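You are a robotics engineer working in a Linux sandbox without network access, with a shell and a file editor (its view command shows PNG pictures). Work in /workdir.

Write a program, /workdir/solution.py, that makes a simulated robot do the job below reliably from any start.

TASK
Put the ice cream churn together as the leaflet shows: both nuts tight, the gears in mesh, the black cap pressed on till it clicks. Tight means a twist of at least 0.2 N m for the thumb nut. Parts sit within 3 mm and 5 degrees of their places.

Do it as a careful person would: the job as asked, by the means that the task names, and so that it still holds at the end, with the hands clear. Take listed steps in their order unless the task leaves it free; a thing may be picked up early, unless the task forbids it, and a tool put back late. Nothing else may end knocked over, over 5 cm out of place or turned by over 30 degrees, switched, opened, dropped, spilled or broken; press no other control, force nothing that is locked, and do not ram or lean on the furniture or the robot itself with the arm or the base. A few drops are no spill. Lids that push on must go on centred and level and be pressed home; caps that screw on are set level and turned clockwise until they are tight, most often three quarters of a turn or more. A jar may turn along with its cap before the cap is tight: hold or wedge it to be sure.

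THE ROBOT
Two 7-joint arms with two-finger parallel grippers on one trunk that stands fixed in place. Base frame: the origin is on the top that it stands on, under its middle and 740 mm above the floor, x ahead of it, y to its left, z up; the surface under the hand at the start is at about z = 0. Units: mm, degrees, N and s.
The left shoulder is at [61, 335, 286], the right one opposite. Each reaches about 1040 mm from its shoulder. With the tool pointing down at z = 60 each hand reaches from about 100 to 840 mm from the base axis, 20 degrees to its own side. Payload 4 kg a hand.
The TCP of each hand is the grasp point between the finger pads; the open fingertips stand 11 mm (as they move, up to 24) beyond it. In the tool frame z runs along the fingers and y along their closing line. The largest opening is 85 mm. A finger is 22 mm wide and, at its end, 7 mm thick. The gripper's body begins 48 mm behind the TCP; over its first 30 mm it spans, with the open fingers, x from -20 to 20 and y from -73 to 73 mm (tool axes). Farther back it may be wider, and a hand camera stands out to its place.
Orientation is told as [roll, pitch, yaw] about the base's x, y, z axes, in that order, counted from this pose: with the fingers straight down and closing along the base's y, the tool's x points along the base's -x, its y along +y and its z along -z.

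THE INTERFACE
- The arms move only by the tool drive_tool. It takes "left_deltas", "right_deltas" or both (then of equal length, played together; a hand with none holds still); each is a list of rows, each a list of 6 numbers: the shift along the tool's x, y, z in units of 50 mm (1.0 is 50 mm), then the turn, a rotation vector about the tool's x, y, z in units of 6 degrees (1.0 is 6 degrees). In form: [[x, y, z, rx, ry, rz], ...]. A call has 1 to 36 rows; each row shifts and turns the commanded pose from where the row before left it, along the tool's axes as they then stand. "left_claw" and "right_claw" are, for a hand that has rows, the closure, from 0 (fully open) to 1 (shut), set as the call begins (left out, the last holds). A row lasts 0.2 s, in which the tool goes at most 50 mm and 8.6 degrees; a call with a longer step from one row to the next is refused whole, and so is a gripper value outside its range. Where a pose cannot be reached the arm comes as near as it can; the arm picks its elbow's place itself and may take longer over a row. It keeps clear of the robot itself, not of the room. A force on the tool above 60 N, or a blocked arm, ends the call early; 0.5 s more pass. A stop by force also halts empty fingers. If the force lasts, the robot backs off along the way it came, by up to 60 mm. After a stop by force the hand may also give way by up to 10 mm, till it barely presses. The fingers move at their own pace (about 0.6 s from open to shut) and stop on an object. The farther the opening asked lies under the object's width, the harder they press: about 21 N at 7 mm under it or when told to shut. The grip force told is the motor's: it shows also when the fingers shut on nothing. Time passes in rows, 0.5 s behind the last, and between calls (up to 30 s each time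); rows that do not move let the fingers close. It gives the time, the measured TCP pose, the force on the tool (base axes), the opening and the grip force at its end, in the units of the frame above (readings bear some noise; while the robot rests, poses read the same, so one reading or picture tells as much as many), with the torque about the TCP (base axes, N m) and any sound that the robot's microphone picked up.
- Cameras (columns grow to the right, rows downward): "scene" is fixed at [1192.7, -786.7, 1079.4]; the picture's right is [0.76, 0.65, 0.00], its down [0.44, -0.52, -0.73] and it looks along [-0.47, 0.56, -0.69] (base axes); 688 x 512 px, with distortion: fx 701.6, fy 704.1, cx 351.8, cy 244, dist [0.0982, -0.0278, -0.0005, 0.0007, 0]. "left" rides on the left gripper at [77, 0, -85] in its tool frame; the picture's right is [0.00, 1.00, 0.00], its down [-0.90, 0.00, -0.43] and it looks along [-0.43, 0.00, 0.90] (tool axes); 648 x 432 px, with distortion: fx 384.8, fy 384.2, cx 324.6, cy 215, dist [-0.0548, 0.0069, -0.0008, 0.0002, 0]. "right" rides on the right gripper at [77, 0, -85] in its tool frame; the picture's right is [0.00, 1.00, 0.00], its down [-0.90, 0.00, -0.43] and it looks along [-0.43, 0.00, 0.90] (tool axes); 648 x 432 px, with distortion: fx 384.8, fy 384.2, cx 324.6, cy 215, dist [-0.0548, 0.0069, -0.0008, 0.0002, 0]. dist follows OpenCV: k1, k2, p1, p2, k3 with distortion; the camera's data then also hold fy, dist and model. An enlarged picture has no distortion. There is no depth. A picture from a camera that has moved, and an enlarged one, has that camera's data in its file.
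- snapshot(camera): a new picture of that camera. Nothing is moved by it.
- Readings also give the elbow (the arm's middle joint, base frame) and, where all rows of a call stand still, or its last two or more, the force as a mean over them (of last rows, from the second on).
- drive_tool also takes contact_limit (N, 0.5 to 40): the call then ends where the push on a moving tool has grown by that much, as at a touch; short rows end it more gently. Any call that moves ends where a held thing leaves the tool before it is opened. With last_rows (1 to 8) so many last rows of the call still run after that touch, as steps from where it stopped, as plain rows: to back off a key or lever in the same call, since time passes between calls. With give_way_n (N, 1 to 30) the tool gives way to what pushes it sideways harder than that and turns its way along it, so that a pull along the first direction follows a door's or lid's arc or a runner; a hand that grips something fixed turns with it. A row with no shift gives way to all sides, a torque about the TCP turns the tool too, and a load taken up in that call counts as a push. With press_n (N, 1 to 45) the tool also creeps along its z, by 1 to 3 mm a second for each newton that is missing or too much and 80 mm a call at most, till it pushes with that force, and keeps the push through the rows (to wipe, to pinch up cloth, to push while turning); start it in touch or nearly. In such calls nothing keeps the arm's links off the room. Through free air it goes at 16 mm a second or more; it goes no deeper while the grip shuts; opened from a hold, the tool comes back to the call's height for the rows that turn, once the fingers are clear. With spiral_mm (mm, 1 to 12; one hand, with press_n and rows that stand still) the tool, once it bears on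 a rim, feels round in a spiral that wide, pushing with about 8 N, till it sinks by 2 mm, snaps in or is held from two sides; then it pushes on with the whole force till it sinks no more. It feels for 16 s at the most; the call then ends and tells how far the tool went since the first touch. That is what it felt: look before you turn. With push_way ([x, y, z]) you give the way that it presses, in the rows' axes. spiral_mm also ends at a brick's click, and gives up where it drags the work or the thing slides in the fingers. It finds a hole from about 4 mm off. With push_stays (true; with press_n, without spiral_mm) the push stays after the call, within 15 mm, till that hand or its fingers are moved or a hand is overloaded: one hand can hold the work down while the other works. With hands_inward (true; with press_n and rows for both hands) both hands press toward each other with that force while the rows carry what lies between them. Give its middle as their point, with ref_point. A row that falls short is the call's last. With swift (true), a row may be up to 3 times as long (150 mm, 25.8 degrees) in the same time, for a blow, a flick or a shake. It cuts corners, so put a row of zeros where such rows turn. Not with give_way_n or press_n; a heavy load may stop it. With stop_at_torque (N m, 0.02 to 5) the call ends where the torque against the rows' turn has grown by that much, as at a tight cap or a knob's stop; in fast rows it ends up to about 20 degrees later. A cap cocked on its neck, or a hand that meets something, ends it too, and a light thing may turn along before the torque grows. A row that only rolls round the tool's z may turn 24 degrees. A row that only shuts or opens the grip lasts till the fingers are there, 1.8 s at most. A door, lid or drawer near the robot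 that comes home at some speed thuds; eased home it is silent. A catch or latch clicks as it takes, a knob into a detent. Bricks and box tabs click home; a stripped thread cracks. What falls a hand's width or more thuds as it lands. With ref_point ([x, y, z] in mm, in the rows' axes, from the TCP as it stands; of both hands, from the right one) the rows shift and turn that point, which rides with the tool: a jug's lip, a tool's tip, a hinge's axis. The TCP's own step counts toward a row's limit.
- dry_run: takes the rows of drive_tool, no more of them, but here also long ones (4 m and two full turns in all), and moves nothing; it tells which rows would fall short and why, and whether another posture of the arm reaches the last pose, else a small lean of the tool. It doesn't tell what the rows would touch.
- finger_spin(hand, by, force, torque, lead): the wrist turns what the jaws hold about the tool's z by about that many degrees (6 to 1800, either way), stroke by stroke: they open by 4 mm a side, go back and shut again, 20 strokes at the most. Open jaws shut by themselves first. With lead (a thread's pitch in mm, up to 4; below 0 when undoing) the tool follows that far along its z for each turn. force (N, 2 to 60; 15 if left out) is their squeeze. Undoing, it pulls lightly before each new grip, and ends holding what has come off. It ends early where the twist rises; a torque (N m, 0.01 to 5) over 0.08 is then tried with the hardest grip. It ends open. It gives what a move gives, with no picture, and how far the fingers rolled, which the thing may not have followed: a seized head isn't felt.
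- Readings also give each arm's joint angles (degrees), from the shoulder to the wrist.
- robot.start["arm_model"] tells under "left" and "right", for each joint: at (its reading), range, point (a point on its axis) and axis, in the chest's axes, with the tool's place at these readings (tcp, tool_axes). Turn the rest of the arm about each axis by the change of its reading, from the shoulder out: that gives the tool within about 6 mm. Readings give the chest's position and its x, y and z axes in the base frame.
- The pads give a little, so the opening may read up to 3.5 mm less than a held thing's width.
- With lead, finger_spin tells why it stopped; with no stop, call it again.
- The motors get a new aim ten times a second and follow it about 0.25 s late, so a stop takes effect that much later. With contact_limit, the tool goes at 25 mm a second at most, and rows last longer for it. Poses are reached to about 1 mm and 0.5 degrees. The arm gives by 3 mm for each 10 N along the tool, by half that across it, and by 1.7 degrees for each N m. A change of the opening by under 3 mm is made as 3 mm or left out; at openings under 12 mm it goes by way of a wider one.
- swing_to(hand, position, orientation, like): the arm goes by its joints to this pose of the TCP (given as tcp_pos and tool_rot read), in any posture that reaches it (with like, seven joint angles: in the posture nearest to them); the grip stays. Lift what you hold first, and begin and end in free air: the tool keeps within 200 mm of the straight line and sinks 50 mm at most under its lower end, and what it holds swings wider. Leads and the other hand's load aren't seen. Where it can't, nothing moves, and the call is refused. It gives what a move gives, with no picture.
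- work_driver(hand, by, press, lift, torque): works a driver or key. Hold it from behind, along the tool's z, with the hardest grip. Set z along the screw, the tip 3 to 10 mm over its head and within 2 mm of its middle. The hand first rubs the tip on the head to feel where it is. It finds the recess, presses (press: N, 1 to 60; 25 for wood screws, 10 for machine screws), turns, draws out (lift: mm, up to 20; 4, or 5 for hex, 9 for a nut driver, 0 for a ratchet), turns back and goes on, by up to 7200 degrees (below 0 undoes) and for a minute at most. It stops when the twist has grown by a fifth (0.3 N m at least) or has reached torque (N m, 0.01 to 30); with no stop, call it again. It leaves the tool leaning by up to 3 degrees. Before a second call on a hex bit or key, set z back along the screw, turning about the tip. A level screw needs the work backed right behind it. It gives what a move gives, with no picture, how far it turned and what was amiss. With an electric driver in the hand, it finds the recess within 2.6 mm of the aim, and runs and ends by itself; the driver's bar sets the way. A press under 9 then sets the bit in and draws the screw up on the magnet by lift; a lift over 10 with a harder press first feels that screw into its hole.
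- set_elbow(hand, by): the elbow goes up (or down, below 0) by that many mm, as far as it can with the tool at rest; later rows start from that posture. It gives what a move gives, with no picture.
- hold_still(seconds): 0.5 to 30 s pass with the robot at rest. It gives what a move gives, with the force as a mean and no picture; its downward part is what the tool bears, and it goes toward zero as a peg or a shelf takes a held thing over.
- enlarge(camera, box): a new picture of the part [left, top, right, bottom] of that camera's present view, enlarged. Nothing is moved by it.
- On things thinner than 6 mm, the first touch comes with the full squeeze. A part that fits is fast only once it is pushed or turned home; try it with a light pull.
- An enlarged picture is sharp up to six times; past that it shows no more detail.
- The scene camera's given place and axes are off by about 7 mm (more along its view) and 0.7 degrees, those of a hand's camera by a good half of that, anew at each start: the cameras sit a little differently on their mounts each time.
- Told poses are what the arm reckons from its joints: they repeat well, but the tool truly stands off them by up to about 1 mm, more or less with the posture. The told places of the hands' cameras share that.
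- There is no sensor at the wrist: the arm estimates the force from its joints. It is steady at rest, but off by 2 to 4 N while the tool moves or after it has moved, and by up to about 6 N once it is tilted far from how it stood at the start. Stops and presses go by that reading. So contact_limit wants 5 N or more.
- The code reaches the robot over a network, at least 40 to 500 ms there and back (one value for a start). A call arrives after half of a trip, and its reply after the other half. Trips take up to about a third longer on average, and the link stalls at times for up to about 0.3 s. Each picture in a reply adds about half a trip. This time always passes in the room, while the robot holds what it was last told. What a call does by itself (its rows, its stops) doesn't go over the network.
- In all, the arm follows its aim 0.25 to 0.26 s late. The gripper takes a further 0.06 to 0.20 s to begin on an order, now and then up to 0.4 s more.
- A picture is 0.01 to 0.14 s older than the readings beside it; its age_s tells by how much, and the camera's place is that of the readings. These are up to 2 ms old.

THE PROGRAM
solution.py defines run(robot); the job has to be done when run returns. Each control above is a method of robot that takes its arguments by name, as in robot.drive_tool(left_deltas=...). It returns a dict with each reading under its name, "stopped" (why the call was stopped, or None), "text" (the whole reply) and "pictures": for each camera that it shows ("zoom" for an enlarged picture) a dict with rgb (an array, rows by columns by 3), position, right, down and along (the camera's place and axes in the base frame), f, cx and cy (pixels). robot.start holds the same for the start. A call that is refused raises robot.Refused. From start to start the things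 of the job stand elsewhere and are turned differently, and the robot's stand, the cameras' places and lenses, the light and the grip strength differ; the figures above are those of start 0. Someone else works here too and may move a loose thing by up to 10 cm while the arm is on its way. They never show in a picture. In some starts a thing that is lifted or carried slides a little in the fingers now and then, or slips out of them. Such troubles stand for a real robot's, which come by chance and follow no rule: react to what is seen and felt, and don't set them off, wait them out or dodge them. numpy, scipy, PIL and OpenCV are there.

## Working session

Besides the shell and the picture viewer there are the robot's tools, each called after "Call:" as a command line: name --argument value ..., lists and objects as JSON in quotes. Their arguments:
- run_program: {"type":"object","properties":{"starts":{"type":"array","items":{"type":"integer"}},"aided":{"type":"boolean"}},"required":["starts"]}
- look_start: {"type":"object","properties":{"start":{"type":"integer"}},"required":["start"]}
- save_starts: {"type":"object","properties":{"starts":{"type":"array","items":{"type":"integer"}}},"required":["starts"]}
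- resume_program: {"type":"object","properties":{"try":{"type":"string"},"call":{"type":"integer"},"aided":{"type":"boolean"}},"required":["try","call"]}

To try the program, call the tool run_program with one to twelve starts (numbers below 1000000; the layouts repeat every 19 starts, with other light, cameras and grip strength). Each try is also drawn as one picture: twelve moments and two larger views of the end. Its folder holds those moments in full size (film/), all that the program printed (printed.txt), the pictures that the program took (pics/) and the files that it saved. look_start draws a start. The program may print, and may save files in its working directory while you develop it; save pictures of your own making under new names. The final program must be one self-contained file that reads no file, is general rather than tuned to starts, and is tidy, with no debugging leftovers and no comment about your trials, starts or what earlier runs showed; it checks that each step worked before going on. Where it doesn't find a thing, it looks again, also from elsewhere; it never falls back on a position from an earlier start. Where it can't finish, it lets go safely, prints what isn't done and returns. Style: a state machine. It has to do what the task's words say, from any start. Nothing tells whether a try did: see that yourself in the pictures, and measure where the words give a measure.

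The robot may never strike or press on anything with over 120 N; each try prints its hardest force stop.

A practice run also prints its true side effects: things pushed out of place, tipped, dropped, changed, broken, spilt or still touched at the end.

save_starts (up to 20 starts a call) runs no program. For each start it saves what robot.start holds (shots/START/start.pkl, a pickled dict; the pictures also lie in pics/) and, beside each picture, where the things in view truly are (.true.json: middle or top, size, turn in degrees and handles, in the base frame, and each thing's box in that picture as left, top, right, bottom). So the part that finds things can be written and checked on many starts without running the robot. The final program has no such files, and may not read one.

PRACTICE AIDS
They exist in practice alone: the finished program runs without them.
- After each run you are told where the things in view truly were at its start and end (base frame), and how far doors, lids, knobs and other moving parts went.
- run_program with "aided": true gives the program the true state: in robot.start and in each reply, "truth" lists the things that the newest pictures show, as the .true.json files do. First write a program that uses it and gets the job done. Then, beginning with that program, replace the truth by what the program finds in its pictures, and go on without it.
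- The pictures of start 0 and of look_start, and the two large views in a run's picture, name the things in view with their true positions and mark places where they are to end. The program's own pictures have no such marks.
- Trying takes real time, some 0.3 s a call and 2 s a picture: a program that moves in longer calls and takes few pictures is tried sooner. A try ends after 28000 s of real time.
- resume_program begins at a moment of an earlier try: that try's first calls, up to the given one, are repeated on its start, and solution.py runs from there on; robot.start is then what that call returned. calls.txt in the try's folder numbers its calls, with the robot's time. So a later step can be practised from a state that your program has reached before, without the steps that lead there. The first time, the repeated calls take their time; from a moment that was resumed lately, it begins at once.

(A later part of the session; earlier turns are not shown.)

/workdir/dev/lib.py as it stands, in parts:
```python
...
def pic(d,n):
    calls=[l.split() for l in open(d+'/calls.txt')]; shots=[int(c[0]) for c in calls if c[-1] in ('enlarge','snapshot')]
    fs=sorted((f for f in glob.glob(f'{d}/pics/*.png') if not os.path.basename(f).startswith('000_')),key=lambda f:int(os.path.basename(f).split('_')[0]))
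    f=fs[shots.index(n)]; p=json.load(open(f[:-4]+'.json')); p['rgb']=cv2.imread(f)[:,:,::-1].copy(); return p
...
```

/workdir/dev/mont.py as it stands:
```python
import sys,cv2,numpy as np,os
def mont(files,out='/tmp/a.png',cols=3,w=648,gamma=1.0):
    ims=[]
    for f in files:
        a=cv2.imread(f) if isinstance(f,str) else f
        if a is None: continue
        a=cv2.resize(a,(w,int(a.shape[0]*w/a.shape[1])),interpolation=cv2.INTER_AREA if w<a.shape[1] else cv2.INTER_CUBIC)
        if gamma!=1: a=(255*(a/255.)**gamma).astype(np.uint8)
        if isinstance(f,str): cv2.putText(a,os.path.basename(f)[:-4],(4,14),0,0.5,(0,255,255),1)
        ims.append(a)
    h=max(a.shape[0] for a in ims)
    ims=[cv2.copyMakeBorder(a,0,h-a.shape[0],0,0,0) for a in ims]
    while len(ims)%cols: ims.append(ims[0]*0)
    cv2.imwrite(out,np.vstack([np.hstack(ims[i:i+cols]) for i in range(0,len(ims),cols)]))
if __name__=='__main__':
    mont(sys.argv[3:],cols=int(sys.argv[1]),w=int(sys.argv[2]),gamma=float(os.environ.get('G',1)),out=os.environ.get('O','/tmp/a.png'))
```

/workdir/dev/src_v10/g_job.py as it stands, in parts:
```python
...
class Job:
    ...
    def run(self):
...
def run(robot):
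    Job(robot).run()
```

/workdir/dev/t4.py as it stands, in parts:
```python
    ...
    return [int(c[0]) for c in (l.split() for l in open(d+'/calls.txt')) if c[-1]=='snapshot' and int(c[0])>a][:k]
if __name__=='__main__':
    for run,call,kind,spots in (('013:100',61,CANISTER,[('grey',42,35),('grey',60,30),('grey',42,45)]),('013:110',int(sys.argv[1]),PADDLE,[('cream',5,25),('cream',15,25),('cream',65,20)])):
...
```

Call:
run_program --starts '[300,301,302,303,304,305,306,307,308,309,310,311]'

```text
start 300: the program ran to its end; ended at 1322 s after 449 calls; force stops 0; side effects: none; picture: runs/023_start300/film.png
truly, at the start (base frame, mm): steel canister middle [231.0, -209.0, 69.0], turned 164.0 degrees; freezer block middle [495.0, -148.0, 64.0], turned -135.0 degrees; freezer block middle [433.0, -211.0, 64.0], turned 45.0 degrees; freezer block middle [389.0, -57.0, 64.0], turned 45.0 degrees; freezer block middle [273.0, -94.0, 64.0], turned 18.0 degrees; churn paddle middle [675.0, 258.0, 94.0], turned 45.0 degrees; white canister lid middle [349.0, -368.0, 21.0], turned 63.0 degrees; red bridge middle [672.0, 135.0, 36.0], turned -45.0 degrees; small gear middle [832.0, 337.0, 12.0], turned -49.0 degrees; crank gear middle [716.0, 207.0, 31.0], turned 134.0 degrees; thumb nut middle [712.0, -6.0, 19.0], turned -26.0 degrees; thumb nut middle [606.0, 258.0, 19.0], turned -148.0 degrees; pin cap middle [716.0, 367.0, 20.0], turned -132.0 degrees; ice cream churn leaflet middle [355.0, 275.0, 133.0], turned 60.0 degrees; churn pail middle [527.0, 32.0, 95.0], turned 45.0 degrees; ice cream churn board middle [548.0, 11.0, 17.0], turned 45.0 degrees
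truly, at the end (base frame, mm): steel canister middle [527.0, 34.0, 79.0], turned -157.0 degrees; freezer block middle [472.0, 32.0, 74.0], turned -180.0 degrees; freezer block middle [529.0, -25.0, 74.0], turned -90.0 degrees; freezer block middle [582.0, 31.0, 74.0], turned 0.0 degrees; freezer block middle [525.0, 88.0, 74.0], turned 90.0 degrees; white canister lid middle [527.0, 34.0, 143.0], turned 173.0 degrees; red bridge middle [512.0, 48.0, 176.0], turned 45.0 degrees; small gear middle [527.0, 34.0, 181.0], turned 17.0 degrees; crank gear middle [497.0, 64.0, 191.0], turned 93.0 degrees; thumb nut middle [465.0, -30.0, 178.0], turned -116.0 degrees; thumb nut middle [589.0, 95.0, 178.0], turned -175.0 degrees; pin cap middle [497.0, 63.0, 190.0], turned -174.0 degrees; ice cream churn leaflet middle [355.0, 275.0, 133.0], turned 60.0 degrees
The churn is put together.

start 301: the program ran to its end; ended at 1236 s after 424 calls; force stops 0; side effects: none; picture: runs/023_start301/film.png
truly, at the start (base frame, mm): steel canister middle [452.0, -345.0, 69.0], turned -136.0 degrees; freezer block middle [621.0, -156.0, 64.0], turned -93.0 degrees; freezer block middle [605.0, -243.0, 64.0], turned 90.0 degrees; freezer block middle [465.0, -165.0, 64.0], turned 90.0 degrees; freezer block middle [410.0, -233.0, 64.0], turned 106.0 degrees; churn paddle middle [445.0, 260.0, 94.0], turned 90.0 degrees; white canister lid middle [620.0, -389.0, 25.0], turned 5.0 degrees; red bridge middle [530.0, 171.0, 36.0], turned 0.0 degrees; small gear middle [519.0, 286.0, 22.0], turned 82.0 degrees; crank gear middle [689.0, 311.0, 29.0], turned 107.0 degrees; thumb nut middle [667.0, 431.0, 8.0], turned 24.0 degrees; thumb nut middle [400.0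, 298.0, 19.0], turned -70.0 degrees; pin cap middle [580.0, 249.0, 20.0], turned 4.0 degrees; churn pail middle [500.0, -5.0, 95.0], turned 90.0 degrees; ice cream churn board middle [530.0, -5.0, 17.0], turned 90.0 degrees; ice cream churn leaflet middle [220.0, -25.0, 133.0], turned 83.0 degrees
truly, at the end (base frame, mm): steel canister middle [500.0, -5.0, 79.0], turned -105.0 degrees; freezer block middle [541.0, -45.0, 74.0], turned -44.0 degrees; freezer block middle [540.0, 34.0, 74.0], turned 45.0 degrees; freezer block middle [458.0, -44.0, 74.0], turned -135.0 degrees; freezer block middle [460.0, 36.0, 74.0], turned 135.0 degrees; white canister lid middle [500.0, -6.0, 143.0], turned 53.0 degrees; red bridge middle [479.0, -5.0, 176.0], turned 90.0 degrees; small gear middle [500.0, -6.0, 181.0], turned 58.0 degrees; crank gear middle [458.0, -5.0, 191.0], turned 77.0 degrees; thumb nut middle [500.0, -93.0, 178.0], turned 81.0 degrees; thumb nut middle [500.0, 83.0, 178.0], turned -105.0 degrees; pin cap middle [457.0, -5.0, 190.0], turned -7.0 degrees; yellow t-shirt middle [222.0, -609.0, 33.0], its own corners (two of the hem, then the upper outer ends) [[237.0, -565.0, 1.0], [241.0, -620.0, 1.0], [241.0, -708.0, 1.0], [170.0, -564.0, 1.0]], the middle of its top edge [220.0, -639.0, 57.0], 19% lying open
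grasp: the canister slipped out of the fingers
carry: the freezer block slipped out of the fingers
The churn is put together.

start 302: the program ran to its end; ended at 1154 s after 367 calls; force stops 0; side effects: none; picture: runs/023_start302/film.png
truly, at the start (base frame, mm): steel canister middle [552.0, -369.0, 69.0], turned 174.0 degrees; freezer block middle [662.0, -180.0, 64.0], turned 75.0 degrees; freezer block middle [655.0, -243.0, 64.0], turned 90.0 degrees; freezer block middle [454.0, -142.0, 64.0], turned -95.0 degrees; freezer block middle [515.0, -233.0, 64.0], turned -90.0 degrees; churn paddle middle [495.0, 260.0, 94.0], turned 90.0 degrees; white canister lid middle [678.0, -338.0, 25.0], turned -149.0 degrees; red bridge middle [580.0, 171.0, 36.0], turned 0.0 degrees; small gear middle [431.0, 227.0, 22.0], turned -148.0 degrees; crank gear middle [495.0, 370.0, 31.0], turned -79.0 degrees; thumb nut middle [722.0, 165.0, 19.0], turned -133.0 degrees; thumb nut middle [528.0, 249.0, 19.0], turned 84.0 degrees; pin cap middle [437.0, 291.0, 20.0], turned 67.0 degrees; ice cream churn leaflet middle [250.0, 16.0, 133.0], turned 78.0 degrees; churn pail middle [550.0, -5.0, 95.0], turned 90.0 degrees; ice cream churn board middle [580.0, -5.0, 17.0], turned 90.0 degrees
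truly, at the end (base frame, mm): steel canister middle [551.0, -5.0, 79.0], turned -144.0 degrees; freezer block middle [591.0, 35.0, 74.0], turned 44.0 degrees; freezer block middle [510.0, 36.0, 74.0], turned 135.0 degrees; freezer block middle [509.0, -44.0, 74.0], turned -135.0 degrees; freezer block middle [591.0, -44.0, 74.0], turned -45.0 degrees; white canister lid middle [551.0, -6.0, 143.0], turned -106.0 degrees; red bridge middle [529.0, -4.0, 176.0], turned 90.0 degrees; small gear middle [551.0, -5.0, 181.0], turned 150.0 degrees; crank gear middle [508.0, -4.0, 191.0], turned -116.0 degrees; thumb nut middle [550.0, -93.0, 178.0], turned 168.0 degrees; thumb nut middle [551.0, 83.0, 178.0], turned 50.0 degrees; pin cap middle [508.0, -4.0, 190.0], turned 36.0 degrees; yellow t-shirt middle [272.0, -609.0, 33.0], its own corners (two of the hem, then the upper outer ends) [[287.0, -565.0, 1.0], [291.0, -620.0, 1.0], [291.0, -708.0, 1.0], [220.0, -564.0, 1.0]], the middle of its top edge [270.0, -639.0, 57.0], 19% lying open
grasp: the freezer block slipped out of the fingers
The churn is put together.

start 303: the program ran to its end; ended at 1184 s after 384 calls; force stops 0; side effects: none; picture: runs/023_start303/film.png
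truly, at the start (base frame, mm): steel canister middle [425.0, -374.0, 69.0], turned 160.0 degrees; freezer block middle [555.0, -155.0, 64.0], turned -90.0 degrees; freezer block middle [563.0, -255.0, 64.0], turned 71.0 degrees; freezer block middle [430.0, -170.0, 64.0], turned -88.0 degrees; freezer block middle [415.0, -233.0, 64.0], turned -90.0 degrees; churn paddle middle [395.0, 260.0, 94.0], turned 90.0 degrees; white canister lid middle [568.0, -436.0, 19.0], turned -53.0 degrees; red bridge middle [480.0, 171.0, 36.0], turned 0.0 degrees; small gear middle [355.0, 404.0, 17.0], turned 166.0 degrees; crank gear middle [462.0, 264.0, 31.0], turned -25.0 degrees; thumb nut middle [627.0, 191.0, 19.0], turned -70.0 degrees; thumb nut middle [345.0, 286.0, 19.0], turned 75.0 degrees; pin cap middle [606.0, 296.0, 20.0], turned 22.0 degrees; churn pail middle [450.0, -5.0, 95.0], turned 90.0 degrees; ice cream churn board middle [480.0, -5.0, 17.0], turned 90.0 degrees; ice cream churn leaflet middle [167.0, -47.0, 133.0], turned 87.0 degrees
truly, at the end (base frame, mm): steel canister middle [449.0, -5.0, 79.0], turned -173.0 degrees; freezer block middle [410.0, -45.0, 74.0], turned -135.0 degrees; freezer block middle [410.0, 36.0, 74.0], turned 135.0 degrees; freezer block middle [489.0, 35.0, 74.0], turned 44.0 degrees; freezer block middle [489.0, -44.0, 74.0], turned -45.0 degrees; churn paddle middle [450.0, -4.0, 108.0], turned 59.0 degrees; white canister lid middle [449.0, -4.0, 143.0], turned 7.0 degrees; red bridge middle [428.0, -5.0, 176.0], turned 90.0 degrees; small gear middle [450.0, -4.0, 181.0], turned 58.0 degrees; crank gear middle [407.0, -5.0, 191.0], turned -63.0 degrees; thumb nut middle [449.0, -93.0, 178.0], turned -130.0 degrees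; thumb nut middle [450.0, 83.0, 178.0], turned 20.0 degrees; pin cap middle [407.0, -5.0, 190.0], turned -29.0 degrees; yellow t-shirt middle [172.0, -609.0, 33.0], its own corners (two of the hem, then the upper outer ends) [[187.0, -565.0, 1.0], [191.0, -620.0, 1.0], [191.0, -708.0, 1.0], [120.0, -564.0, 1.0]], the middle of its top edge [170.0, -639.0, 57.0], 19% lying open
carry: the bridge slipped out of the fingers
carry: the thumb nut slipped out of the fingers
The churn is put together.

start 304: the program ran to its end; ended at 1210 s after 356 calls; force stops 0; side effects: none; picture: runs/023_start304/film.png
truly, at the start (base frame, mm): steel canister middle [448.0, -375.0, 65.0], turned -102.0 degrees; freezer block middle [605.0, -105.0, 64.0], turned -90.0 degrees; freezer block middle [605.0, -193.0, 64.0], turned 90.0 degrees; freezer block middle [465.0, -115.0, 64.0], turned 90.0 degrees; freezer block middle [465.0, -183.0, 64.0], turned -90.0 degrees; churn paddle middle [445.0, 310.0, 94.0], turned 90.0 degrees; white canister lid middle [559.0, -295.0, 25.0], turned -84.0 degrees; red bridge middle [530.0, 221.0, 36.0], turned 0.0 degrees; small gear middle [673.0, 455.0, 17.0], turned 172.0 degrees; crank gear middle [695.0, 102.0, 28.0], turned -95.0 degrees; thumb nut middle [662.0, 214.0, 19.0], turned -30.0 degrees; thumb nut middle [497.0, 334.0, 19.0], turned -36.0 degrees; pin cap middle [397.0, 360.0, 20.0], turned 130.0 degrees; ice cream churn leaflet middle [236.0, 71.0, 133.0], turned 86.0 degrees; churn pail middle [500.0, 45.0, 95.0], turned 90.0 degrees; ice cream churn board middle [530.0, 45.0, 17.0], turned 90.0 degrees
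truly, at the end (base frame, mm): steel canister middle [500.0, 45.0, 79.0], turned -38.0 degrees; freezer block middle [538.0, 84.0, 74.0], turned 45.0 degrees; freezer block middle [461.0, 6.0, 74.0], turned -135.0 degrees; freezer block middle [462.0, 84.0, 74.0], turned 135.0 degrees; freezer block middle [541.0, 7.0, 74.0], turned -45.0 degrees; churn paddle middle [500.0, 45.0, 108.0], turned 60.0 degrees; white canister lid middle [500.0, 45.0, 143.0], turned -38.0 degrees; red bridge middle [480.0, 46.0, 176.0], turned 90.0 degrees; small gear middle [500.0, 45.0, 181.0], turned 63.0 degrees; crank gear middle [459.0, 46.0, 191.0], turned -70.0 degrees; thumb nut middle [500.0, -43.0, 178.0], turned -72.0 degrees; thumb nut middle [500.0, 133.0, 178.0], turned -88.0 degrees; pin cap middle [458.0, 46.0, 190.0], turned 71.0 degrees; yellow t-shirt middle [222.0, -559.0, 33.0], its own corners (two of the hem, then the upper outer ends) [[237.0, -515.0, 1.0], [241.0, -570.0, 1.0], [241.0, -658.0, 1.0], [170.0, -514.0, 1.0]], the middle of its top edge [220.0, -589.0, 57.0], 19% lying open
The churn is put together.

start 305: the program ran to its end; ended at 1251 s after 413 calls; force stops 0; side effects: none; picture: runs/023_start305/film.png
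truly, at the start (base frame, mm): steel canister middle [538.0, -373.0, 66.0], turned 58.0 degrees; freezer block middle [655.0, -105.0, 64.0], turned -90.0 degrees; freezer block middle [655.0, -193.0, 64.0], turned 90.0 degrees; freezer block middle [515.0, -115.0, 64.0], turned 90.0 degrees; freezer block middle [490.0, -227.0, 64.0], turned 175.0 degrees; churn paddle middle [495.0, 310.0, 94.0], turned 90.0 degrees; white canister lid middle [683.0, -298.0, 25.0], turned -141.0 degrees; red bridge middle [580.0, 221.0, 36.0], turned 0.0 degrees; small gear middle [717.0, 296.0, 22.0], turned -90.0 degrees; crank gear middle [556.0, 348.0, 31.0], turned 95.0 degrees; thumb nut middle [739.0, 404.0, 10.0], turned -154.0 degrees; thumb nut middle [641.0, 459.0, 12.0], turned 4.0 degrees; pin cap middle [439.0, 307.0, 20.0], turned 118.0 degrees; churn pail middle [550.0, 45.0, 95.0], turned 90.0 degrees; ice cream churn board middle [580.0, 45.0, 17.0], turned 90.0 degrees; ice cream churn leaflet middle [279.0, 16.0, 133.0], turned 83.0 degrees
truly, at the end (base frame, mm): steel canister middle [550.0, 45.0, 79.0], turned 120.0 degrees; freezer block middle [590.0, 84.0, 74.0], turned 45.0 degrees; freezer block middle [590.0, 6.0, 74.0], turned -45.0 degrees; freezer block middle [509.0, 85.0, 74.0], turned 135.0 degrees; freezer block middle [510.0, 3.0, 74.0], turned -135.0 degrees; white canister lid middle [550.0, 45.0, 143.0], turned -113.0 degrees; red bridge middle [529.0, 46.0, 176.0], turned 90.0 degrees; small gear middle [550.0, 45.0, 181.0], turned -125.0 degrees; crank gear middle [508.0, 46.0, 191.0], turned 67.0 degrees; thumb nut middle [550.0, -43.0, 178.0], turned 5.0 degrees; thumb nut middle [550.0, 133.0, 178.0], turned 154.0 degrees;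 pin cap middle [508.0, 46.0, 190.0], turned 84.0 degrees; yellow t-shirt middle [272.0, -559.0, 33.0], its own corners (two of the hem, then the upper outer ends) [[287.0, -515.0, 1.0], [291.0, -570.0, 1.0], [291.0, -658.0, 1.0], [220.0, -514.0, 1.0]], the middle of its top edge [270.0, -589.0, 57.0], 19% lying open
approach: the lid isn't where it was
The churn is put together.

start 306: the program ran to its end; ended at 1468 s after 485 calls; force stops 0; side effects: none; picture: runs/023_start306/film.png
truly, at the start (base frame, mm): steel canister middle [480.0, -292.0, 69.0], turned -15.0 degrees; freezer block middle [655.0, -105.0, 64.0], turned -90.0 degrees; freezer block middle [676.0, -214.0, 64.0], turned -106.0 degrees; freezer block middle [515.0, -115.0, 64.0], turned 90.0 degrees; freezer block middle [515.0, -183.0, 64.0], turned -90.0 degrees; churn paddle middle [495.0, 310.0, 94.0], turned 90.0 degrees; white canister lid middle [705.0, -322.0, 25.0], turned -86.0 degrees; red bridge middle [580.0, 221.0, 36.0], turned 0.0 degrees; small gear middle [760.0, 206.0, 12.0], turned -125.0 degrees; crank gear middle [727.0, 428.0, 31.0], turned 165.0 degrees; thumb nut middle [672.0, 61.0, 19.0], turned 136.0 degrees; thumb nut middle [722.0, 352.0, 19.0], turned -98.0 degrees; pin cap middle [550.0, 278.0, 20.0], turned 100.0 degrees; ice cream churn leaflet middle [301.0, -61.0, 133.0], turned 86.0 degrees; churn pail middle [550.0, 45.0, 95.0], turned 90.0 degrees; ice cream churn board middle [580.0, 45.0, 17.0], turned 90.0 degrees
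truly, at the end (base frame, mm): steel canister middle [549.0, 45.0, 79.0], turned 0.0 degrees; freezer block middle [590.0, 87.0, 74.0], turned 45.0 degrees; freezer block middle [511.0, 4.0, 74.0], turned -135.0 degrees; freezer block middle [511.0, 86.0, 74.0], turned 134.0 degrees; freezer block middle [590.0, 6.0, 74.0], turned -45.0 degrees; white canister lid middle [548.0, 45.0, 143.0], turned -52.0 degrees; red bridge middle [529.0, 45.0, 176.0], turned 89.0 degrees; small gear middle [549.0, 44.0, 181.0], turned 60.0 degrees; crank gear middle [507.0, 46.0, 191.0], turned 135.0 degrees; thumb nut middle [550.0, 133.0, 178.0], turned 105.0 degrees; thumb nut middle [550.0, -43.0, 178.0], turned -159.0 degrees; pin cap middle [507.0, 45.0, 190.0], turned 47.0 degrees; yellow t-shirt middle [272.0, -559.0, 33.0], its own corners (two of the hem, then the upper outer ends) [[287.0, -515.0, 1.0], [291.0, -570.0, 1.0], [291.0, -658.0, 1.0], [220.0, -514.0, 1.0]], the middle of its top edge [270.0, -589.0, 57.0], 19% lying open
insert: the canister stays 3 mm above its seat
carry: the freezer block slipped out of the fingers
grasp: the thumb nut slipped out of the fingers
align: the black cap can't be made out in the fingers
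align: the black cap can't be made out in the fingers
carry: no clear way for the left arm
carry: no clear way for the left arm
The churn is put together.

start 307: the program ran to its end; ended at 1235 s after 399 calls; force stops 0; side effects: none; picture: runs/023_start307/film.png
truly, at the start (base frame, mm): steel canister middle [480.0, -438.0, 69.0], turned -175.0 degrees; freezer block middle [640.0, -147.0, 64.0], turned -160.0 degrees; freezer block middle [605.0, -293.0, 64.0], turned 90.0 degrees; freezer block middle [465.0, -215.0, 64.0], turned 90.0 degrees; freezer block middle [465.0, -283.0, 64.0], turned -90.0 degrees; churn paddle middle [445.0, 210.0, 94.0], turned 90.0 degrees; white canister lid middle [646.0, -453.0, 25.0], turned -99.0 degrees; red bridge middle [530.0, 121.0, 36.0], turned 0.0 degrees; small gear middle [652.0, 36.0, 22.0], turned -11.0 degrees; crank gear middle [570.0, 239.0, 31.0], turned -174.0 degrees; thumb nut middle [662.0, 244.0, 19.0], turned 122.0 degrees; thumb nut middle [687.0, 360.0, 12.0], turned 159.0 degrees; pin cap middle [413.0, 254.0, 20.0], turned -79.0 degrees; ice cream churn leaflet middle [212.0, -8.0, 133.0], turned 92.0 degrees; churn pail middle [500.0, -55.0, 95.0], turned 90.0 degrees; ice cream churn board middle [530.0, -55.0, 17.0], turned 90.0 degrees
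truly, at the end (base frame, mm): steel canister middle [500.0, -56.0, 79.0], turned -150.0 degrees; freezer block middle [540.0, -17.0, 74.0], turned 45.0 degrees; freezer block middle [461.0, -94.0, 74.0], turned -135.0 degrees; freezer block middle [461.0, -15.0, 74.0], turned 135.0 degrees; freezer block middle [539.0, -94.0, 74.0], turned -45.0 degrees; white canister lid middle [500.0, -56.0, 143.0], turned -52.0 degrees; red bridge middle [480.0, -54.0, 176.0], turned 90.0 degrees; small gear middle [501.0, -55.0, 181.0], turned -28.0 degrees; crank gear middle [458.0, -54.0, 191.0], turned 158.0 degrees; thumb nut middle [501.0, 33.0, 178.0], turned 55.0 degrees; thumb nut middle [500.0, -143.0, 178.0], turned -42.0 degrees; pin cap middle [458.0, -54.0, 190.0], turned -109.0 degrees; yellow t-shirt middle [222.0, -659.0, 33.0], its own corners (two of the hem, then the upper outer ends) [[237.0, -615.0, 1.0], [241.0, -670.0, 1.0], [241.0, -758.0, 1.0], [170.0, -614.0, 1.0]], the middle of its top edge [220.0, -689.0, 57.0], 19% lying open
The churn is put together.

start 308: the program ran to its end; ended at 1546 s after 518 calls; force stops 0; side effects: none; picture: runs/023_start308/film.png
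truly, at the start (base frame, mm): steel canister middle [499.0, -451.0, 69.0], turned -73.0 degrees; freezer block middle [655.0, -205.0, 64.0], turned -90.0 degrees; freezer block middle [655.0, -293.0, 64.0], turned 90.0 degrees; freezer block middle [515.0, -215.0, 64.0], turned 90.0 degrees; freezer block middle [442.0, -314.0, 64.0], turned 101.0 degrees; churn paddle middle [495.0, 210.0, 94.0], turned 90.0 degrees; white canister lid middle [659.0, -450.0, 25.0], turned -41.0 degrees; red bridge middle [580.0, 121.0, 36.0], turned 0.0 degrees; small gear middle [664.0, 314.0, 22.0], turned -41.0 degrees; crank gear middle [710.0, -21.0, 31.0], turned 40.0 degrees; thumb nut middle [762.0, 217.0, 8.0], turned -112.0 degrees; thumb nut middle [725.0, 119.0, 19.0], turned 157.0 degrees; pin cap middle [456.0, 331.0, 20.0], turned -139.0 degrees; churn pail middle [550.0, -55.0, 95.0], turned 90.0 degrees; ice cream churn leaflet middle [257.0, -40.0, 133.0], turned 80.0 degrees; ice cream churn board middle [580.0, -55.0, 17.0], turned 90.0 degrees
truly, at the end (base frame, mm): steel canister middle [549.0, -55.0, 79.0], turned -60.0 degrees; freezer block middle [589.0, -93.0, 74.0], turned -45.0 degrees; freezer block middle [510.0, -95.0, 74.0], turned -135.0 degrees; freezer block middle [589.0, -16.0, 74.0], turned 45.0 degrees; freezer block middle [509.0, -15.0, 74.0], turned 136.0 degrees; churn paddle middle [549.0, -55.0, 108.0], turned 75.0 degrees; white canister lid middle [550.0, -55.0, 143.0], turned 7.0 degrees; red bridge middle [529.0, -54.0, 176.0], turned 90.0 degrees; small gear middle [549.0, -55.0, 181.0], turned -105.0 degrees; crank gear middle [507.0, -54.0, 191.0], turned 57.0 degrees; thumb nut middle [550.0, -143.0, 178.0], turned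 -41.0 degrees; thumb nut middle [550.0, 33.0, 178.0], turned 109.0 degrees; pin cap middle [507.0, -54.0, 190.0], turned 150.0 degrees; yellow t-shirt middle [272.0, -659.0, 33.0], its own corners (two of the hem, then the upper outer ends) [[287.0, -615.0, 1.0], [291.0, -670.0, 1.0], [291.0, -758.0, 1.0], [220.0, -614.0, 1.0]], the middle of its top edge [270.0, -689.0, 57.0], 19% lying open
grasp: the freezer block slipped out of the fingers
grasp: the freezer block slipped out of the fingers
approach: the freezer block has been moved
grasp: the paddle slipped out of the fingers
grasp: the thumb nut slipped out of the fingers
carry: the black cap slipped out of the fingers
The churn is put together.

start 309: the program ran to its end; ended at 1067 s after 355 calls; force stops 0; side effects: none; picture: runs/023_start309/film.png
truly, at the start (base frame, mm): steel canister middle [452.0, -389.0, 63.0], turned -57.0 degrees; freezer block middle [605.0, -105.0, 64.0], turned -90.0 degrees; freezer block middle [605.0, -193.0, 64.0], turned 90.0 degrees; freezer block middle [465.0, -115.0, 64.0], turned 90.0 degrees; freezer block middle [465.0, -183.0, 64.0], turned -90.0 degrees; churn paddle middle [445.0, 310.0, 94.0], turned 90.0 degrees; white canister lid middle [636.0, -318.0, 25.0], turned 48.0 degrees; red bridge middle [530.0, 221.0, 36.0], turned 0.0 degrees; small gear middle [453.0, 454.0, 17.0], turned -34.0 degrees; crank gear middle [578.0, 317.0, 31.0], turned -44.0 degrees; thumb nut middle [677.0, 211.0, 19.0], turned 119.0 degrees; thumb nut middle [394.0, 400.0, 19.0], turned 170.0 degrees; pin cap middle [676.0, 383.0, 20.0], turned 43.0 degrees; churn pail middle [500.0, 45.0, 95.0], turned 90.0 degrees; ice cream churn board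 middle [530.0, 45.0, 17.0], turned 90.0 degrees; ice cream churn leaflet middle [197.0, 45.0, 133.0], turned 94.0 degrees
truly, at the end (base frame, mm): steel canister middle [500.0, 48.0, 79.0], turned 8.0 degrees; freezer block middle [537.0, 88.0, 74.0], turned 46.0 degrees; freezer block middle [458.0, 7.0, 74.0], turned -134.0 degrees; freezer block middle [541.0, 8.0, 74.0], turned -44.0 degrees; white canister lid middle [499.0, 48.0, 143.0], turned 91.0 degrees; red bridge middle [478.0, 47.0, 176.0], turned 91.0 degrees; small gear middle [500.0, 46.0, 181.0], turned -119.0 degrees; crank gear middle [456.0, 47.0, 191.0], turned -68.0 degrees; thumb nut middle [501.0, -41.0, 178.0], turned 66.0 degrees; thumb nut middle [498.0, 135.0, 178.0], turned 111.0 degrees; pin cap middle [456.0, 47.0, 190.0], turned 42.0 degrees; yellow t-shirt middle [222.0, -559.0, 33.0], its own corners (two of the hem, then the upper outer ends) [[237.0, -515.0, 1.0], [241.0, -570.0, 1.0], [241.0, -658.0, 1.0], [170.0, -514.0, 1.0]], the middle of its top edge [220.0, -589.0, 57.0], 19% lying open
The churn is put together.

start 310: the program ran to its end; ended at 1588 s after 500 calls; force stops 0; side effects: none; picture: runs/023_start310/film.png
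truly, at the start (base frame, mm): steel canister middle [385.0, -375.0, 69.0], turned -175.0 degrees; freezer block middle [555.0, -155.0, 64.0], turned -90.0 degrees; freezer block middle [555.0, -243.0, 64.0], turned 90.0 degrees; freezer block middle [415.0, -165.0, 64.0], turned 90.0 degrees; freezer block middle [375.0, -262.0, 64.0], turned -147.0 degrees; churn paddle middle [395.0, 260.0, 94.0], turned 90.0 degrees; white canister lid middle [622.0, -348.0, 25.0], turned 84.0 degrees; red bridge middle [480.0, 171.0, 36.0], turned 0.0 degrees; small gear middle [625.0, 289.0, 22.0], turned -171.0 degrees; crank gear middle [550.0, 270.0, 31.0], turned 90.0 degrees; thumb nut middle [384.0, 355.0, 19.0], turned 89.0 degrees; thumb nut middle [534.0, 409.0, 12.0], turned -175.0 degrees; pin cap middle [483.0, 351.0, 20.0], turned 71.0 degrees; churn pail middle [450.0, -5.0, 95.0], turned 90.0 degrees; ice cream churn leaflet middle [207.0, 64.0, 133.0], turned 92.0 degrees; ice cream churn board middle [480.0, -5.0, 17.0], turned 90.0 degrees
truly, at the end (base frame, mm): steel canister middle [450.0, -5.0, 79.0], turned -128.0 degrees; freezer block middle [489.0, -46.0, 74.0], turned -45.0 degrees; freezer block middle [490.0, 34.0, 74.0], turned 45.0 degrees; freezer block middle [410.0, 36.0, 74.0], turned 134.0 degrees; freezer block middle [408.0, -44.0, 74.0], turned -138.0 degrees; white canister lid middle [449.0, -6.0, 143.0], turned 131.0 degrees; red bridge middle [429.0, -4.0, 176.0], turned 89.0 degrees; small gear middle [449.0, -5.0, 181.0], turned 152.0 degrees; crank gear middle [407.0, -3.0, 191.0], turned 75.0 degrees; thumb nut middle [448.0, -93.0, 178.0], turned 6.0 degrees; thumb nut middle [452.0, 83.0, 178.0], turned 86.0 degrees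; pin cap middle [407.0, -3.0, 190.0], turned -84.0 degrees; yellow t-shirt middle [172.0, -609.0, 33.0], its own corners (two of the hem, then the upper outer ends) [[187.0, -565.0, 1.0], [191.0, -620.0, 1.0], [191.0, -708.0, 1.0], [120.0, -564.0, 1.0]], the middle of its top edge [170.0, -639.0, 57.0], 19% lying open
carry: the bridge slipped out of the fingers
insert: the bridge has gone down beside its seat
carry: the crank gear slipped out of the fingers
The churn is put together.

start 311: the program ran to its end; ended at 1283 s after 371 calls; force stops 0; side effects: none; picture: runs/023_start311/film.png
truly, at the start (base frame, mm): steel canister middle [478.0, -265.0, 69.0], turned -144.0 degrees; freezer block middle [685.0, -36.0, 64.0], turned 155.0 degrees; freezer block middle [655.0, -143.0, 64.0], turned 90.0 degrees; freezer block middle [500.0, -51.0, 64.0], turned -95.0 degrees; freezer block middle [444.0, -162.0, 64.0], turned -80.0 degrees; churn paddle middle [495.0, 360.0, 94.0], turned 90.0 degrees; white canister lid middle [721.0, -295.0, 21.0], turned 28.0 degrees; red bridge middle [580.0, 271.0, 36.0], turned 0.0 degrees; small gear middle [724.0, 353.0, 22.0], turned -176.0 degrees; crank gear middle [435.0, 440.0, 31.0], turned -84.0 degrees; thumb nut middle [677.0, 162.0, 19.0], turned 91.0 degrees; thumb nut middle [585.0, 342.0, 19.0], turned -44.0 degrees; pin cap middle [708.0, 266.0, 20.0], turned 22.0 degrees; churn pail middle [550.0, 95.0, 95.0], turned 90.0 degrees; ice cream churn leaflet middle [247.0, 89.0, 133.0], turned 86.0 degrees; ice cream churn board middle [580.0, 95.0, 17.0], turned 90.0 degrees
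truly, at the end (base frame, mm): steel canister middle [549.0, 95.0, 79.0], turned -144.0 degrees; freezer block middle [591.0, 135.0, 74.0], turned 44.0 degrees; freezer block middle [511.0, 135.0, 74.0], turned 134.0 degrees; freezer block middle [590.0, 54.0, 74.0], turned -46.0 degrees; freezer block middle [510.0, 54.0, 74.0], turned -135.0 degrees; churn paddle middle [550.0, 95.0, 108.0], turned 60.0 degrees; white canister lid middle [549.0, 95.0, 143.0], turned 67.0 degrees; red bridge middle [528.0, 96.0, 176.0], turned 89.0 degrees; small gear middle [550.0, 95.0, 181.0], turned 146.0 degrees; crank gear middle [507.0, 96.0, 191.0], turned -126.0 degrees; thumb nut middle [550.0, 183.0, 178.0], turned 61.0 degrees; thumb nut middle [549.0, 7.0, 178.0], turned -100.0 degrees; pin cap middle [507.0, 96.0, 190.0], turned 65.0 degrees; yellow t-shirt middle [272.0, -509.0, 33.0], its own corners (two of the hem, then the upper outer ends) [[287.0, -465.0, 1.0], [291.0, -520.0, 1.0], [291.0, -608.0, 1.0], [220.0, -464.0, 1.0]], the middle of its top edge [270.0, -539.0, 57.0], 19% lying open
approach: the canister isn't where it was
The churn is put together.
```

```bash
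cd /workdir; cp solution.py dev/final_023.py; cd runs/023_start306; ls; ls film; cat printed.txt; tail -75 calls.txt | awk '{printf "%s | ", $0} END {print ""}' | cut -c1-2600; ls pics | tail -40 | tr '\n' ' '
```

```text
calls.txt
film
film.png
pics
printed.txt
solution.py
00_0s.png
01_33s.png
02_102s.png
03_160s.png
04_207s.png
05_276s.png
06_399s.png
07_510s.png
08_638s.png
09_872s.png
10_1272s.png
11_1468s.png
insert: the canister stays 3 mm above its seat
carry: the freezer block slipped out of the fingers
grasp: the thumb nut slipped out of the fingers
align: the black cap can't be made out in the fingers
align: the black cap can't be made out in the fingers
carry: no clear way for the left arm
carry: no clear way for the left arm
The churn is put together.
411 1316.3 s enlarge | 412 1316.6 s enlarge | 413 1317.8 s drive_tool | 414 1318.0 s enlarge | 415 1323.6 s drive_tool | 416 1326.1 s drive_tool | 417 1327.8 s drive_tool | 418 1329.7 s drive_tool | 419 1330.9 s drive_tool | 420 1331.1 s enlarge | 421 1338.4 s drive_tool | 422 1338.6 s snapshot | 423 1341.0 s drive_tool | 424 1341.2 s enlarge | 425 1345.0 s drive_tool | 426 1346.2 s drive_tool | 427 1348.2 s drive_tool | 428 1348.3 s enlarge | 429 1353.2 s drive_tool | 430 1354.7 s set_elbow | 431 1357.7 s drive_tool | 432 1357.9 s enlarge | 433 1360.3 s drive_tool | 434 1360.5 s enlarge | 435 1361.8 s drive_tool | 436 1362.0 s enlarge | 437 1364.3 s drive_tool | 438 1364.5 s enlarge | 439 1366.6 s drive_tool | 440 1369.6 s drive_tool | 441 1369.8 s enlarge | 442 1372.2 s drive_tool | 443 1372.5 s enlarge | 444 1373.7 s drive_tool | 445 1373.9 s enlarge | 446 1376.2 s drive_tool | 447 1376.4 s enlarge | 448 1377.9 s enlarge | 449 1383.8 s drive_tool | 450 1391.7 s drive_tool | 451 1393.8 s drive_tool | 452 1394.9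 s drive_tool | 453 1396.8 s drive_tool | 454 1400.7 s drive_tool | 455 1402.0 s drive_tool | 456 1402.2 s snapshot | 457 1406.3 s drive_tool | 458 1406.5 s snapshot | 459 1415.5 s drive_tool | 460 1415.7 s enlarge | 461 1420.7 s drive_tool | 462 1420.9 s enlarge | 463 1427.5 s drive_tool | 464 1427.7 s snapshot | 465 1430.1 s drive_tool | 466 1430.3 s enlarge | 467 1434.0 s drive_tool | 468 1435.3 s drive_tool | 469 1437.2 s drive_tool | 470 1437.4 s enlarge | 471 1442.7 s drive_tool | 472 1445.8 s drive_tool | 473 1446.0 s enlarge | 474 1448.4 s drive_tool | 475 1448.6 s enlarge | 476 1449.9 s drive_tool | 477 1450.1 s enlarge | 478 1453.6 s drive_tool | 479 1455.8 s drive_tool | 480 1457.5 s drive_tool | 481 1459.0 s drive_tool | 482 1460.9 s drive_tool | 483 1462.0 s drive_tool | 484 1462.2 s enlarge | 485 1467.8 s drive_tool | 
479_zoom.json 479_zoom.png 481_zoom.json 481_zoom.png 483_zoom.json 483_zoom.png 485_zoom.json 485_zoom.png 488_zoom.json 488_zoom.png 490_zoom.json 490_zoom.png 492_zoom.json 492_zoom.png 494_zoom.json 494_zoom.png 495_zoom.json 495_zoom.png 503_left.json 503_left.png 505_left.json 505_left.png 508_zoom.json 508_zoom.png 510_zoom.json 510_zoom.png 512_left.json 512_left.png 514_zoom.json 514_zoom.png 518_zoom.json 518_zoom.png 521_zoom.json 521_zoom.png 523_zoom.json 523_zoom.png 525_zoom.json 525_zoom.png 532_zoom.json 532_zoom.png 
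```

View /workdir/runs/023_start309/film.png

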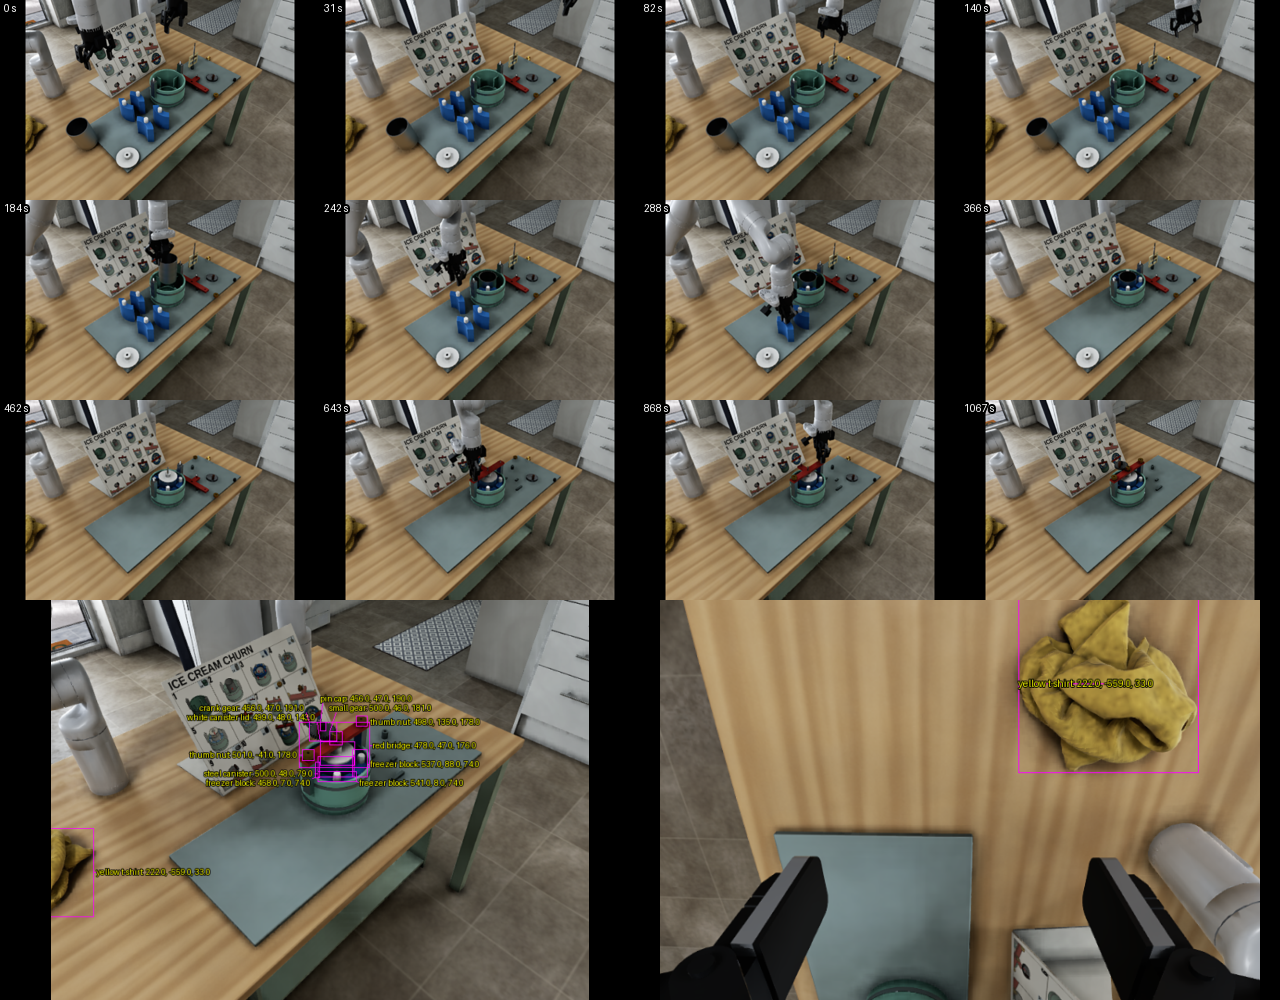

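```bash
cd /workdir/dev; cat > t17.py <<'EOF'
from lib import *
def P(run,n):
    a=pic('/workdir/runs/'+run,n)['rgb'][:,:,::-1].copy(); a=cv2.resize(a,(480,320)); cv2.putText(a,f'{run[-3:]} call {n}',(4,16),0,0.55,(0,255,255),1); return a
def shots(run): return [(int(c[0]),float(c[1])) for c in (l.split() for l in open('/workdir/runs/'+run+'/calls.txt')) if c[-1] in('enlarge','snapshot')]
if __name__=='__main__':
    r='023_start309'; n=[k for k,t in shots(r) if 470<t<560]; print(n)
    mont([P('023_start306',k) for k in (414,420,424,428,436,438,445,447,448,460,477,484)]+[P(r,k) for k in n[-6:-2]],cols=4,w=440)
EOF
python3 t17.py
```

```text
[211, 214, 215, 217, 218, 220, 224, 230, 232, 234, 238, 241, 243, 245]
```

View /tmp/a.png

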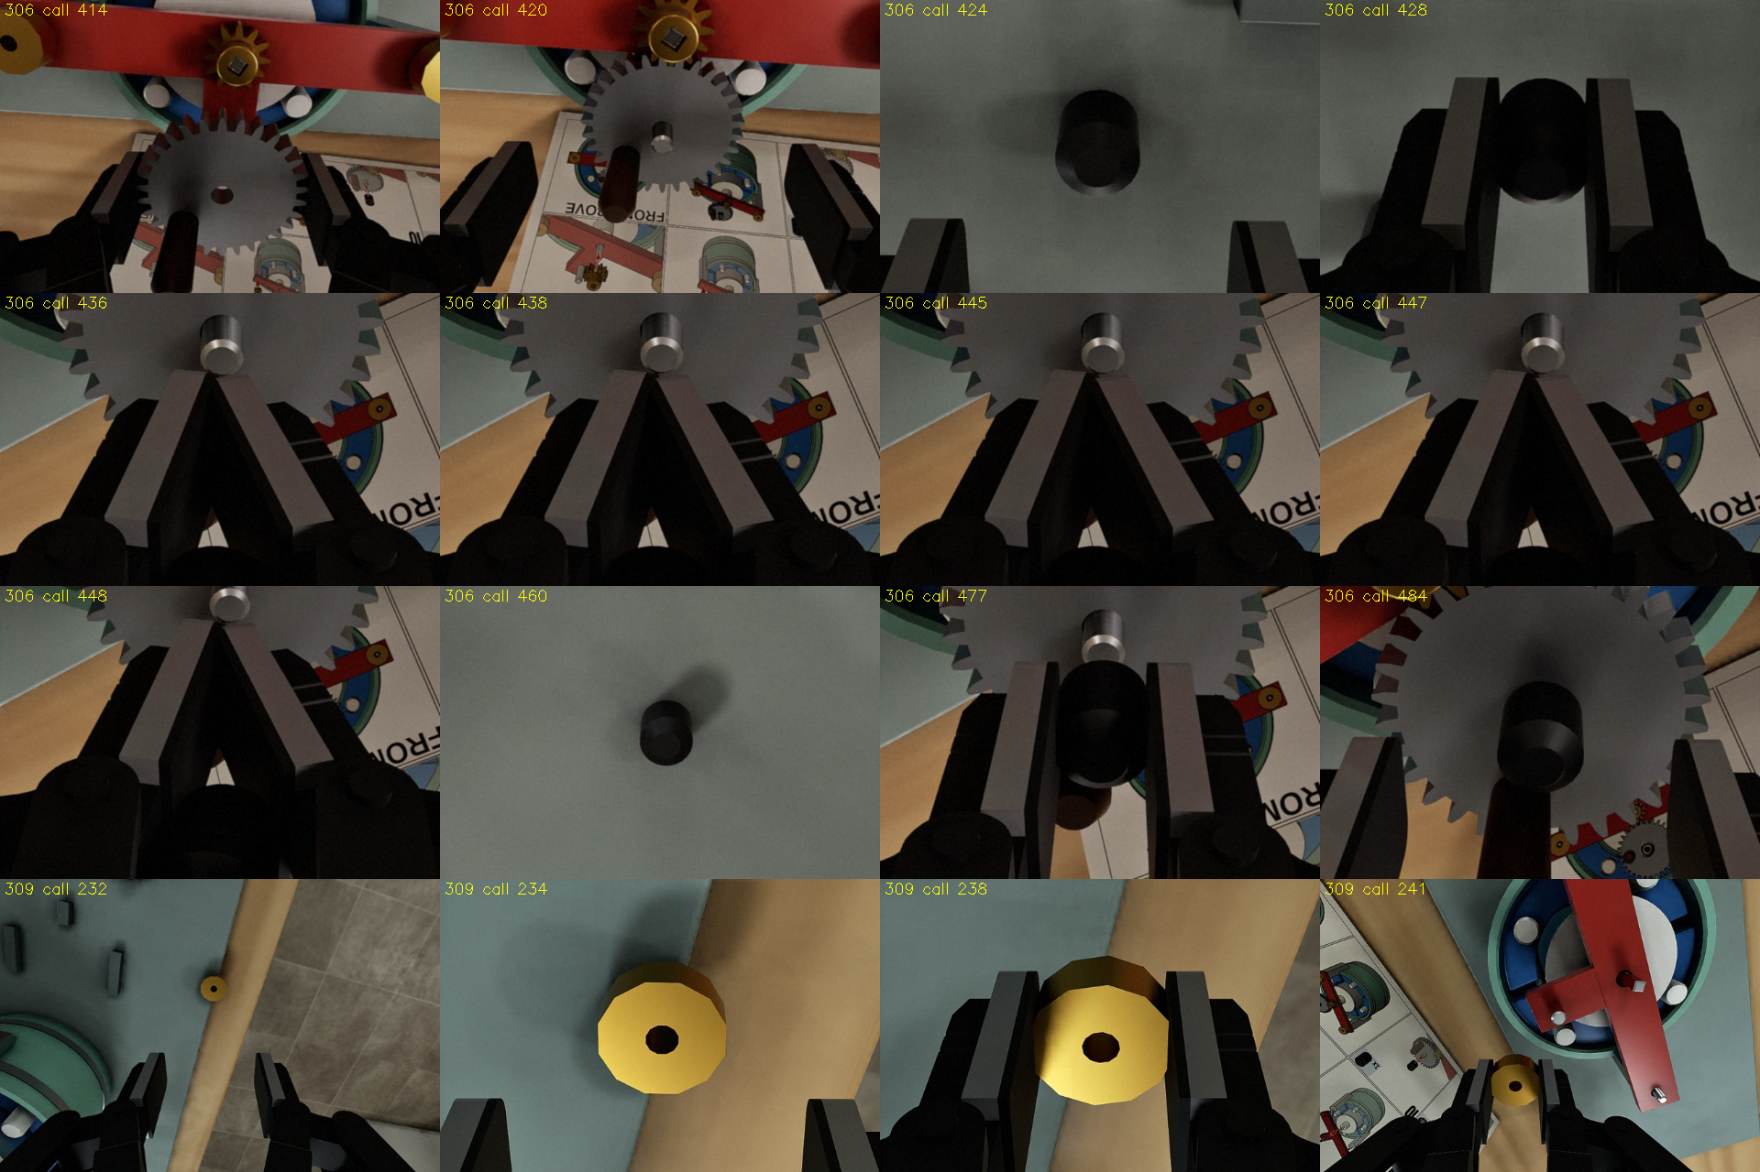

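```bash
cd /workdir/dev; grep -n "def pail_shape" -A22 src/b_parts.py; grep -n "def canister_shape" -A8 src/b_parts.py; cat > t18.py <<'EOF'
import numpy as np
D='''300 465 -30 589 95 527 34 472 32 529 -25 582 31 525 88
301 500 -93 500 83 500 -5 541 -45 540 34 458 -44 460 36
302 550 -93 551 83 551 -5 591 35 510 36 509 -44 591 -44
303 449 -93 450 83 449 -5 410 -45 410 36 489 35 489 -44
304 500 -43 500 133 500 45 538 84 461 6 462 84 541 7
305 550 -43 550 133 550 45 590 84 590 6 509 85 510 3
306 550 133 550 -43 549 45 590 87 511 4 511 86 590 6
307 501 33 500 -143 500 -56 540 -17 461 -94 461 -15 539 -94
308 550 -143 550 33 549 -55 589 -93 510 -95 589 -16 509 -15
309 501 -41 498 135 500 48 537 88 458 7 541 8
310 448 -93 452 83 450 -5 489 -46 490 34 410 36 408 -44
311 550 183 549 7 549 95 591 135 511 135 590 54 510 54
215 450 -93 451 83 451 -5 490 -45 490 36 411 35 410 -43
207 549 -93 550 83 549 -5 591 34 511 35 588 -45 509 -44
222 465 -30 589 94 528 33 584 31 527 87 471 33 527 -24
223 401 94 525 -30 464 32 463 88 461 -25 405 32 519 32
224 589 94 465 -30 528 32 472 32 528 87 583 31 528 -25
225 500 83 500 -93 500 -4 542 -43 540 35 460 -43 460 34
226 550 -93 550 83 549 -5 589 35 511 34 590 -43 510 -44
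227 449 -93 450 83 449 -5 490 35 412 36 410 -43 489 -45
228 500 -43 500 133 500 44 539 85 459 6 459 85 540 4
229 551 133 550 -43 551 44 590 83 589 5 510 85 510 5
230 550 -43 550 133 550 46 509 6 590 85 511 85 589 4
231 500 33 500 -143 500 -55 541 -16 461 -93 462 -16 540 -96'''
R=[];T=[];C=[]
for l in D.splitlines():
    v=np.array(l.split()[1:],float).reshape(-1,2); c=v[:2].mean(0); a=np.arctan2(*(v[1]-v[0])[::-1])
    C.append(np.linalg.norm(v[2]-c))
    for b in v[3:]:
        d=b-c; r=np.hypot(*d); t=((np.arctan2(d[1],d[0])-a)%(np.pi/2)-np.pi/4)*r; R.append(r); T.append(t)
R,T=np.array(R),np.array(T); e=np.hypot(R-56.2,T)
print('radius',R.mean(),R.std(),'tang',T.mean(),T.std(),'worst',np.sort(e)[-8:].round(1),'canister',np.sort(C)[-4:].round(1))
EOF
python3 t18.py
```

```text
91:def pail_shape():
92-    shape = Shape(2.5).lathe([(0, 0), (85, 0), (85, 105), (78.8, 105), (76.7, 103), (76.7, 10), (46.9, 10),
93-                              (46.9, 25.8), (44.6, 25.8), (42.6, 24.1), (42.6, 10), (0, 10)], crease=15)
94-    for yaw in (0, 90, 180, 270):
95-        shape.box((46.2, -2.9, 10), (76.7, 2.9, 84.5), frame=upright((0, 0, 0), yaw))
96-    for side in (1, -1):
97-        shape.box((78.9, -11.8, 60), (98, 11.8, 149.8), frame=upright((0, 0, 0), 90 - 90 * side))
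98-        shape.lathe([(0, 149.8), (3, 149.8), (3, 166.8), (2, 168), (0, 168)], 16, (side * STUD_X, 0))
99-    return shape.done()
100-
101-
102-def board_shape():
103-    """The board under the pail, with the bridge's rests and the paddle's holder, in the pail's frame."""
104-    shape = Shape(4.0).box((*(BOARD_MIDDLE - BOARD_HALF), -BOARD_TOP), (*(BOARD_MIDDLE + BOARD_HALF), 0))
105-    for y in (-75, 15):
106-        shape.box((133, y - 5, 0), (177, y + 5, 10), drawn=False)
107-    shape.lathe([(0, 0), (9, 0), (9, 22), (0, 22)], 16, PADDLE_HOLDER).done()
108-    rim = np.any(np.abs(shape.cloud[:, :2] - BOARD_MIDDLE) > BOARD_HALF - 0.1, axis=1)
109-    shape.cloud = shape.cloud[(shape.cloud[:, 2] > 1) | rim]
110-    return shape
111-
112-
113-def stand_shape():
128:def canister_shape():
129-    return Shape(2.0).lathe([(0, 0), (42, 0), (42, 115), (38.8, 115), (38.8, 5), (11.2, 5), (11.2, 16.5),
130-                             (7.4, 16.5), (4.3, 13), (4.3, 5), (0, 5)]).done()
131-
132-
133-def block_shape():
134-    """A freezer block; its origin lies under the knob and its x axis points away from the canister."""
135-    outer = [74.8 * heading(angle)[:2] for angle in np.linspace(-41.3, 41.3, 13)]
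136-    inner = [49.1 * heading(angle)[:2] for angle in np.linspace(39.1, -39.1, 13)]
radius 56.20767133897849 0.9292320071213924 tang -0.09639395238497135 1.0131519971444523 worst [2.2 2.2 2.3 2.3 2.3 2.4 2.5 2.9] canister [1.1 1.1 1.4 1.5]
```

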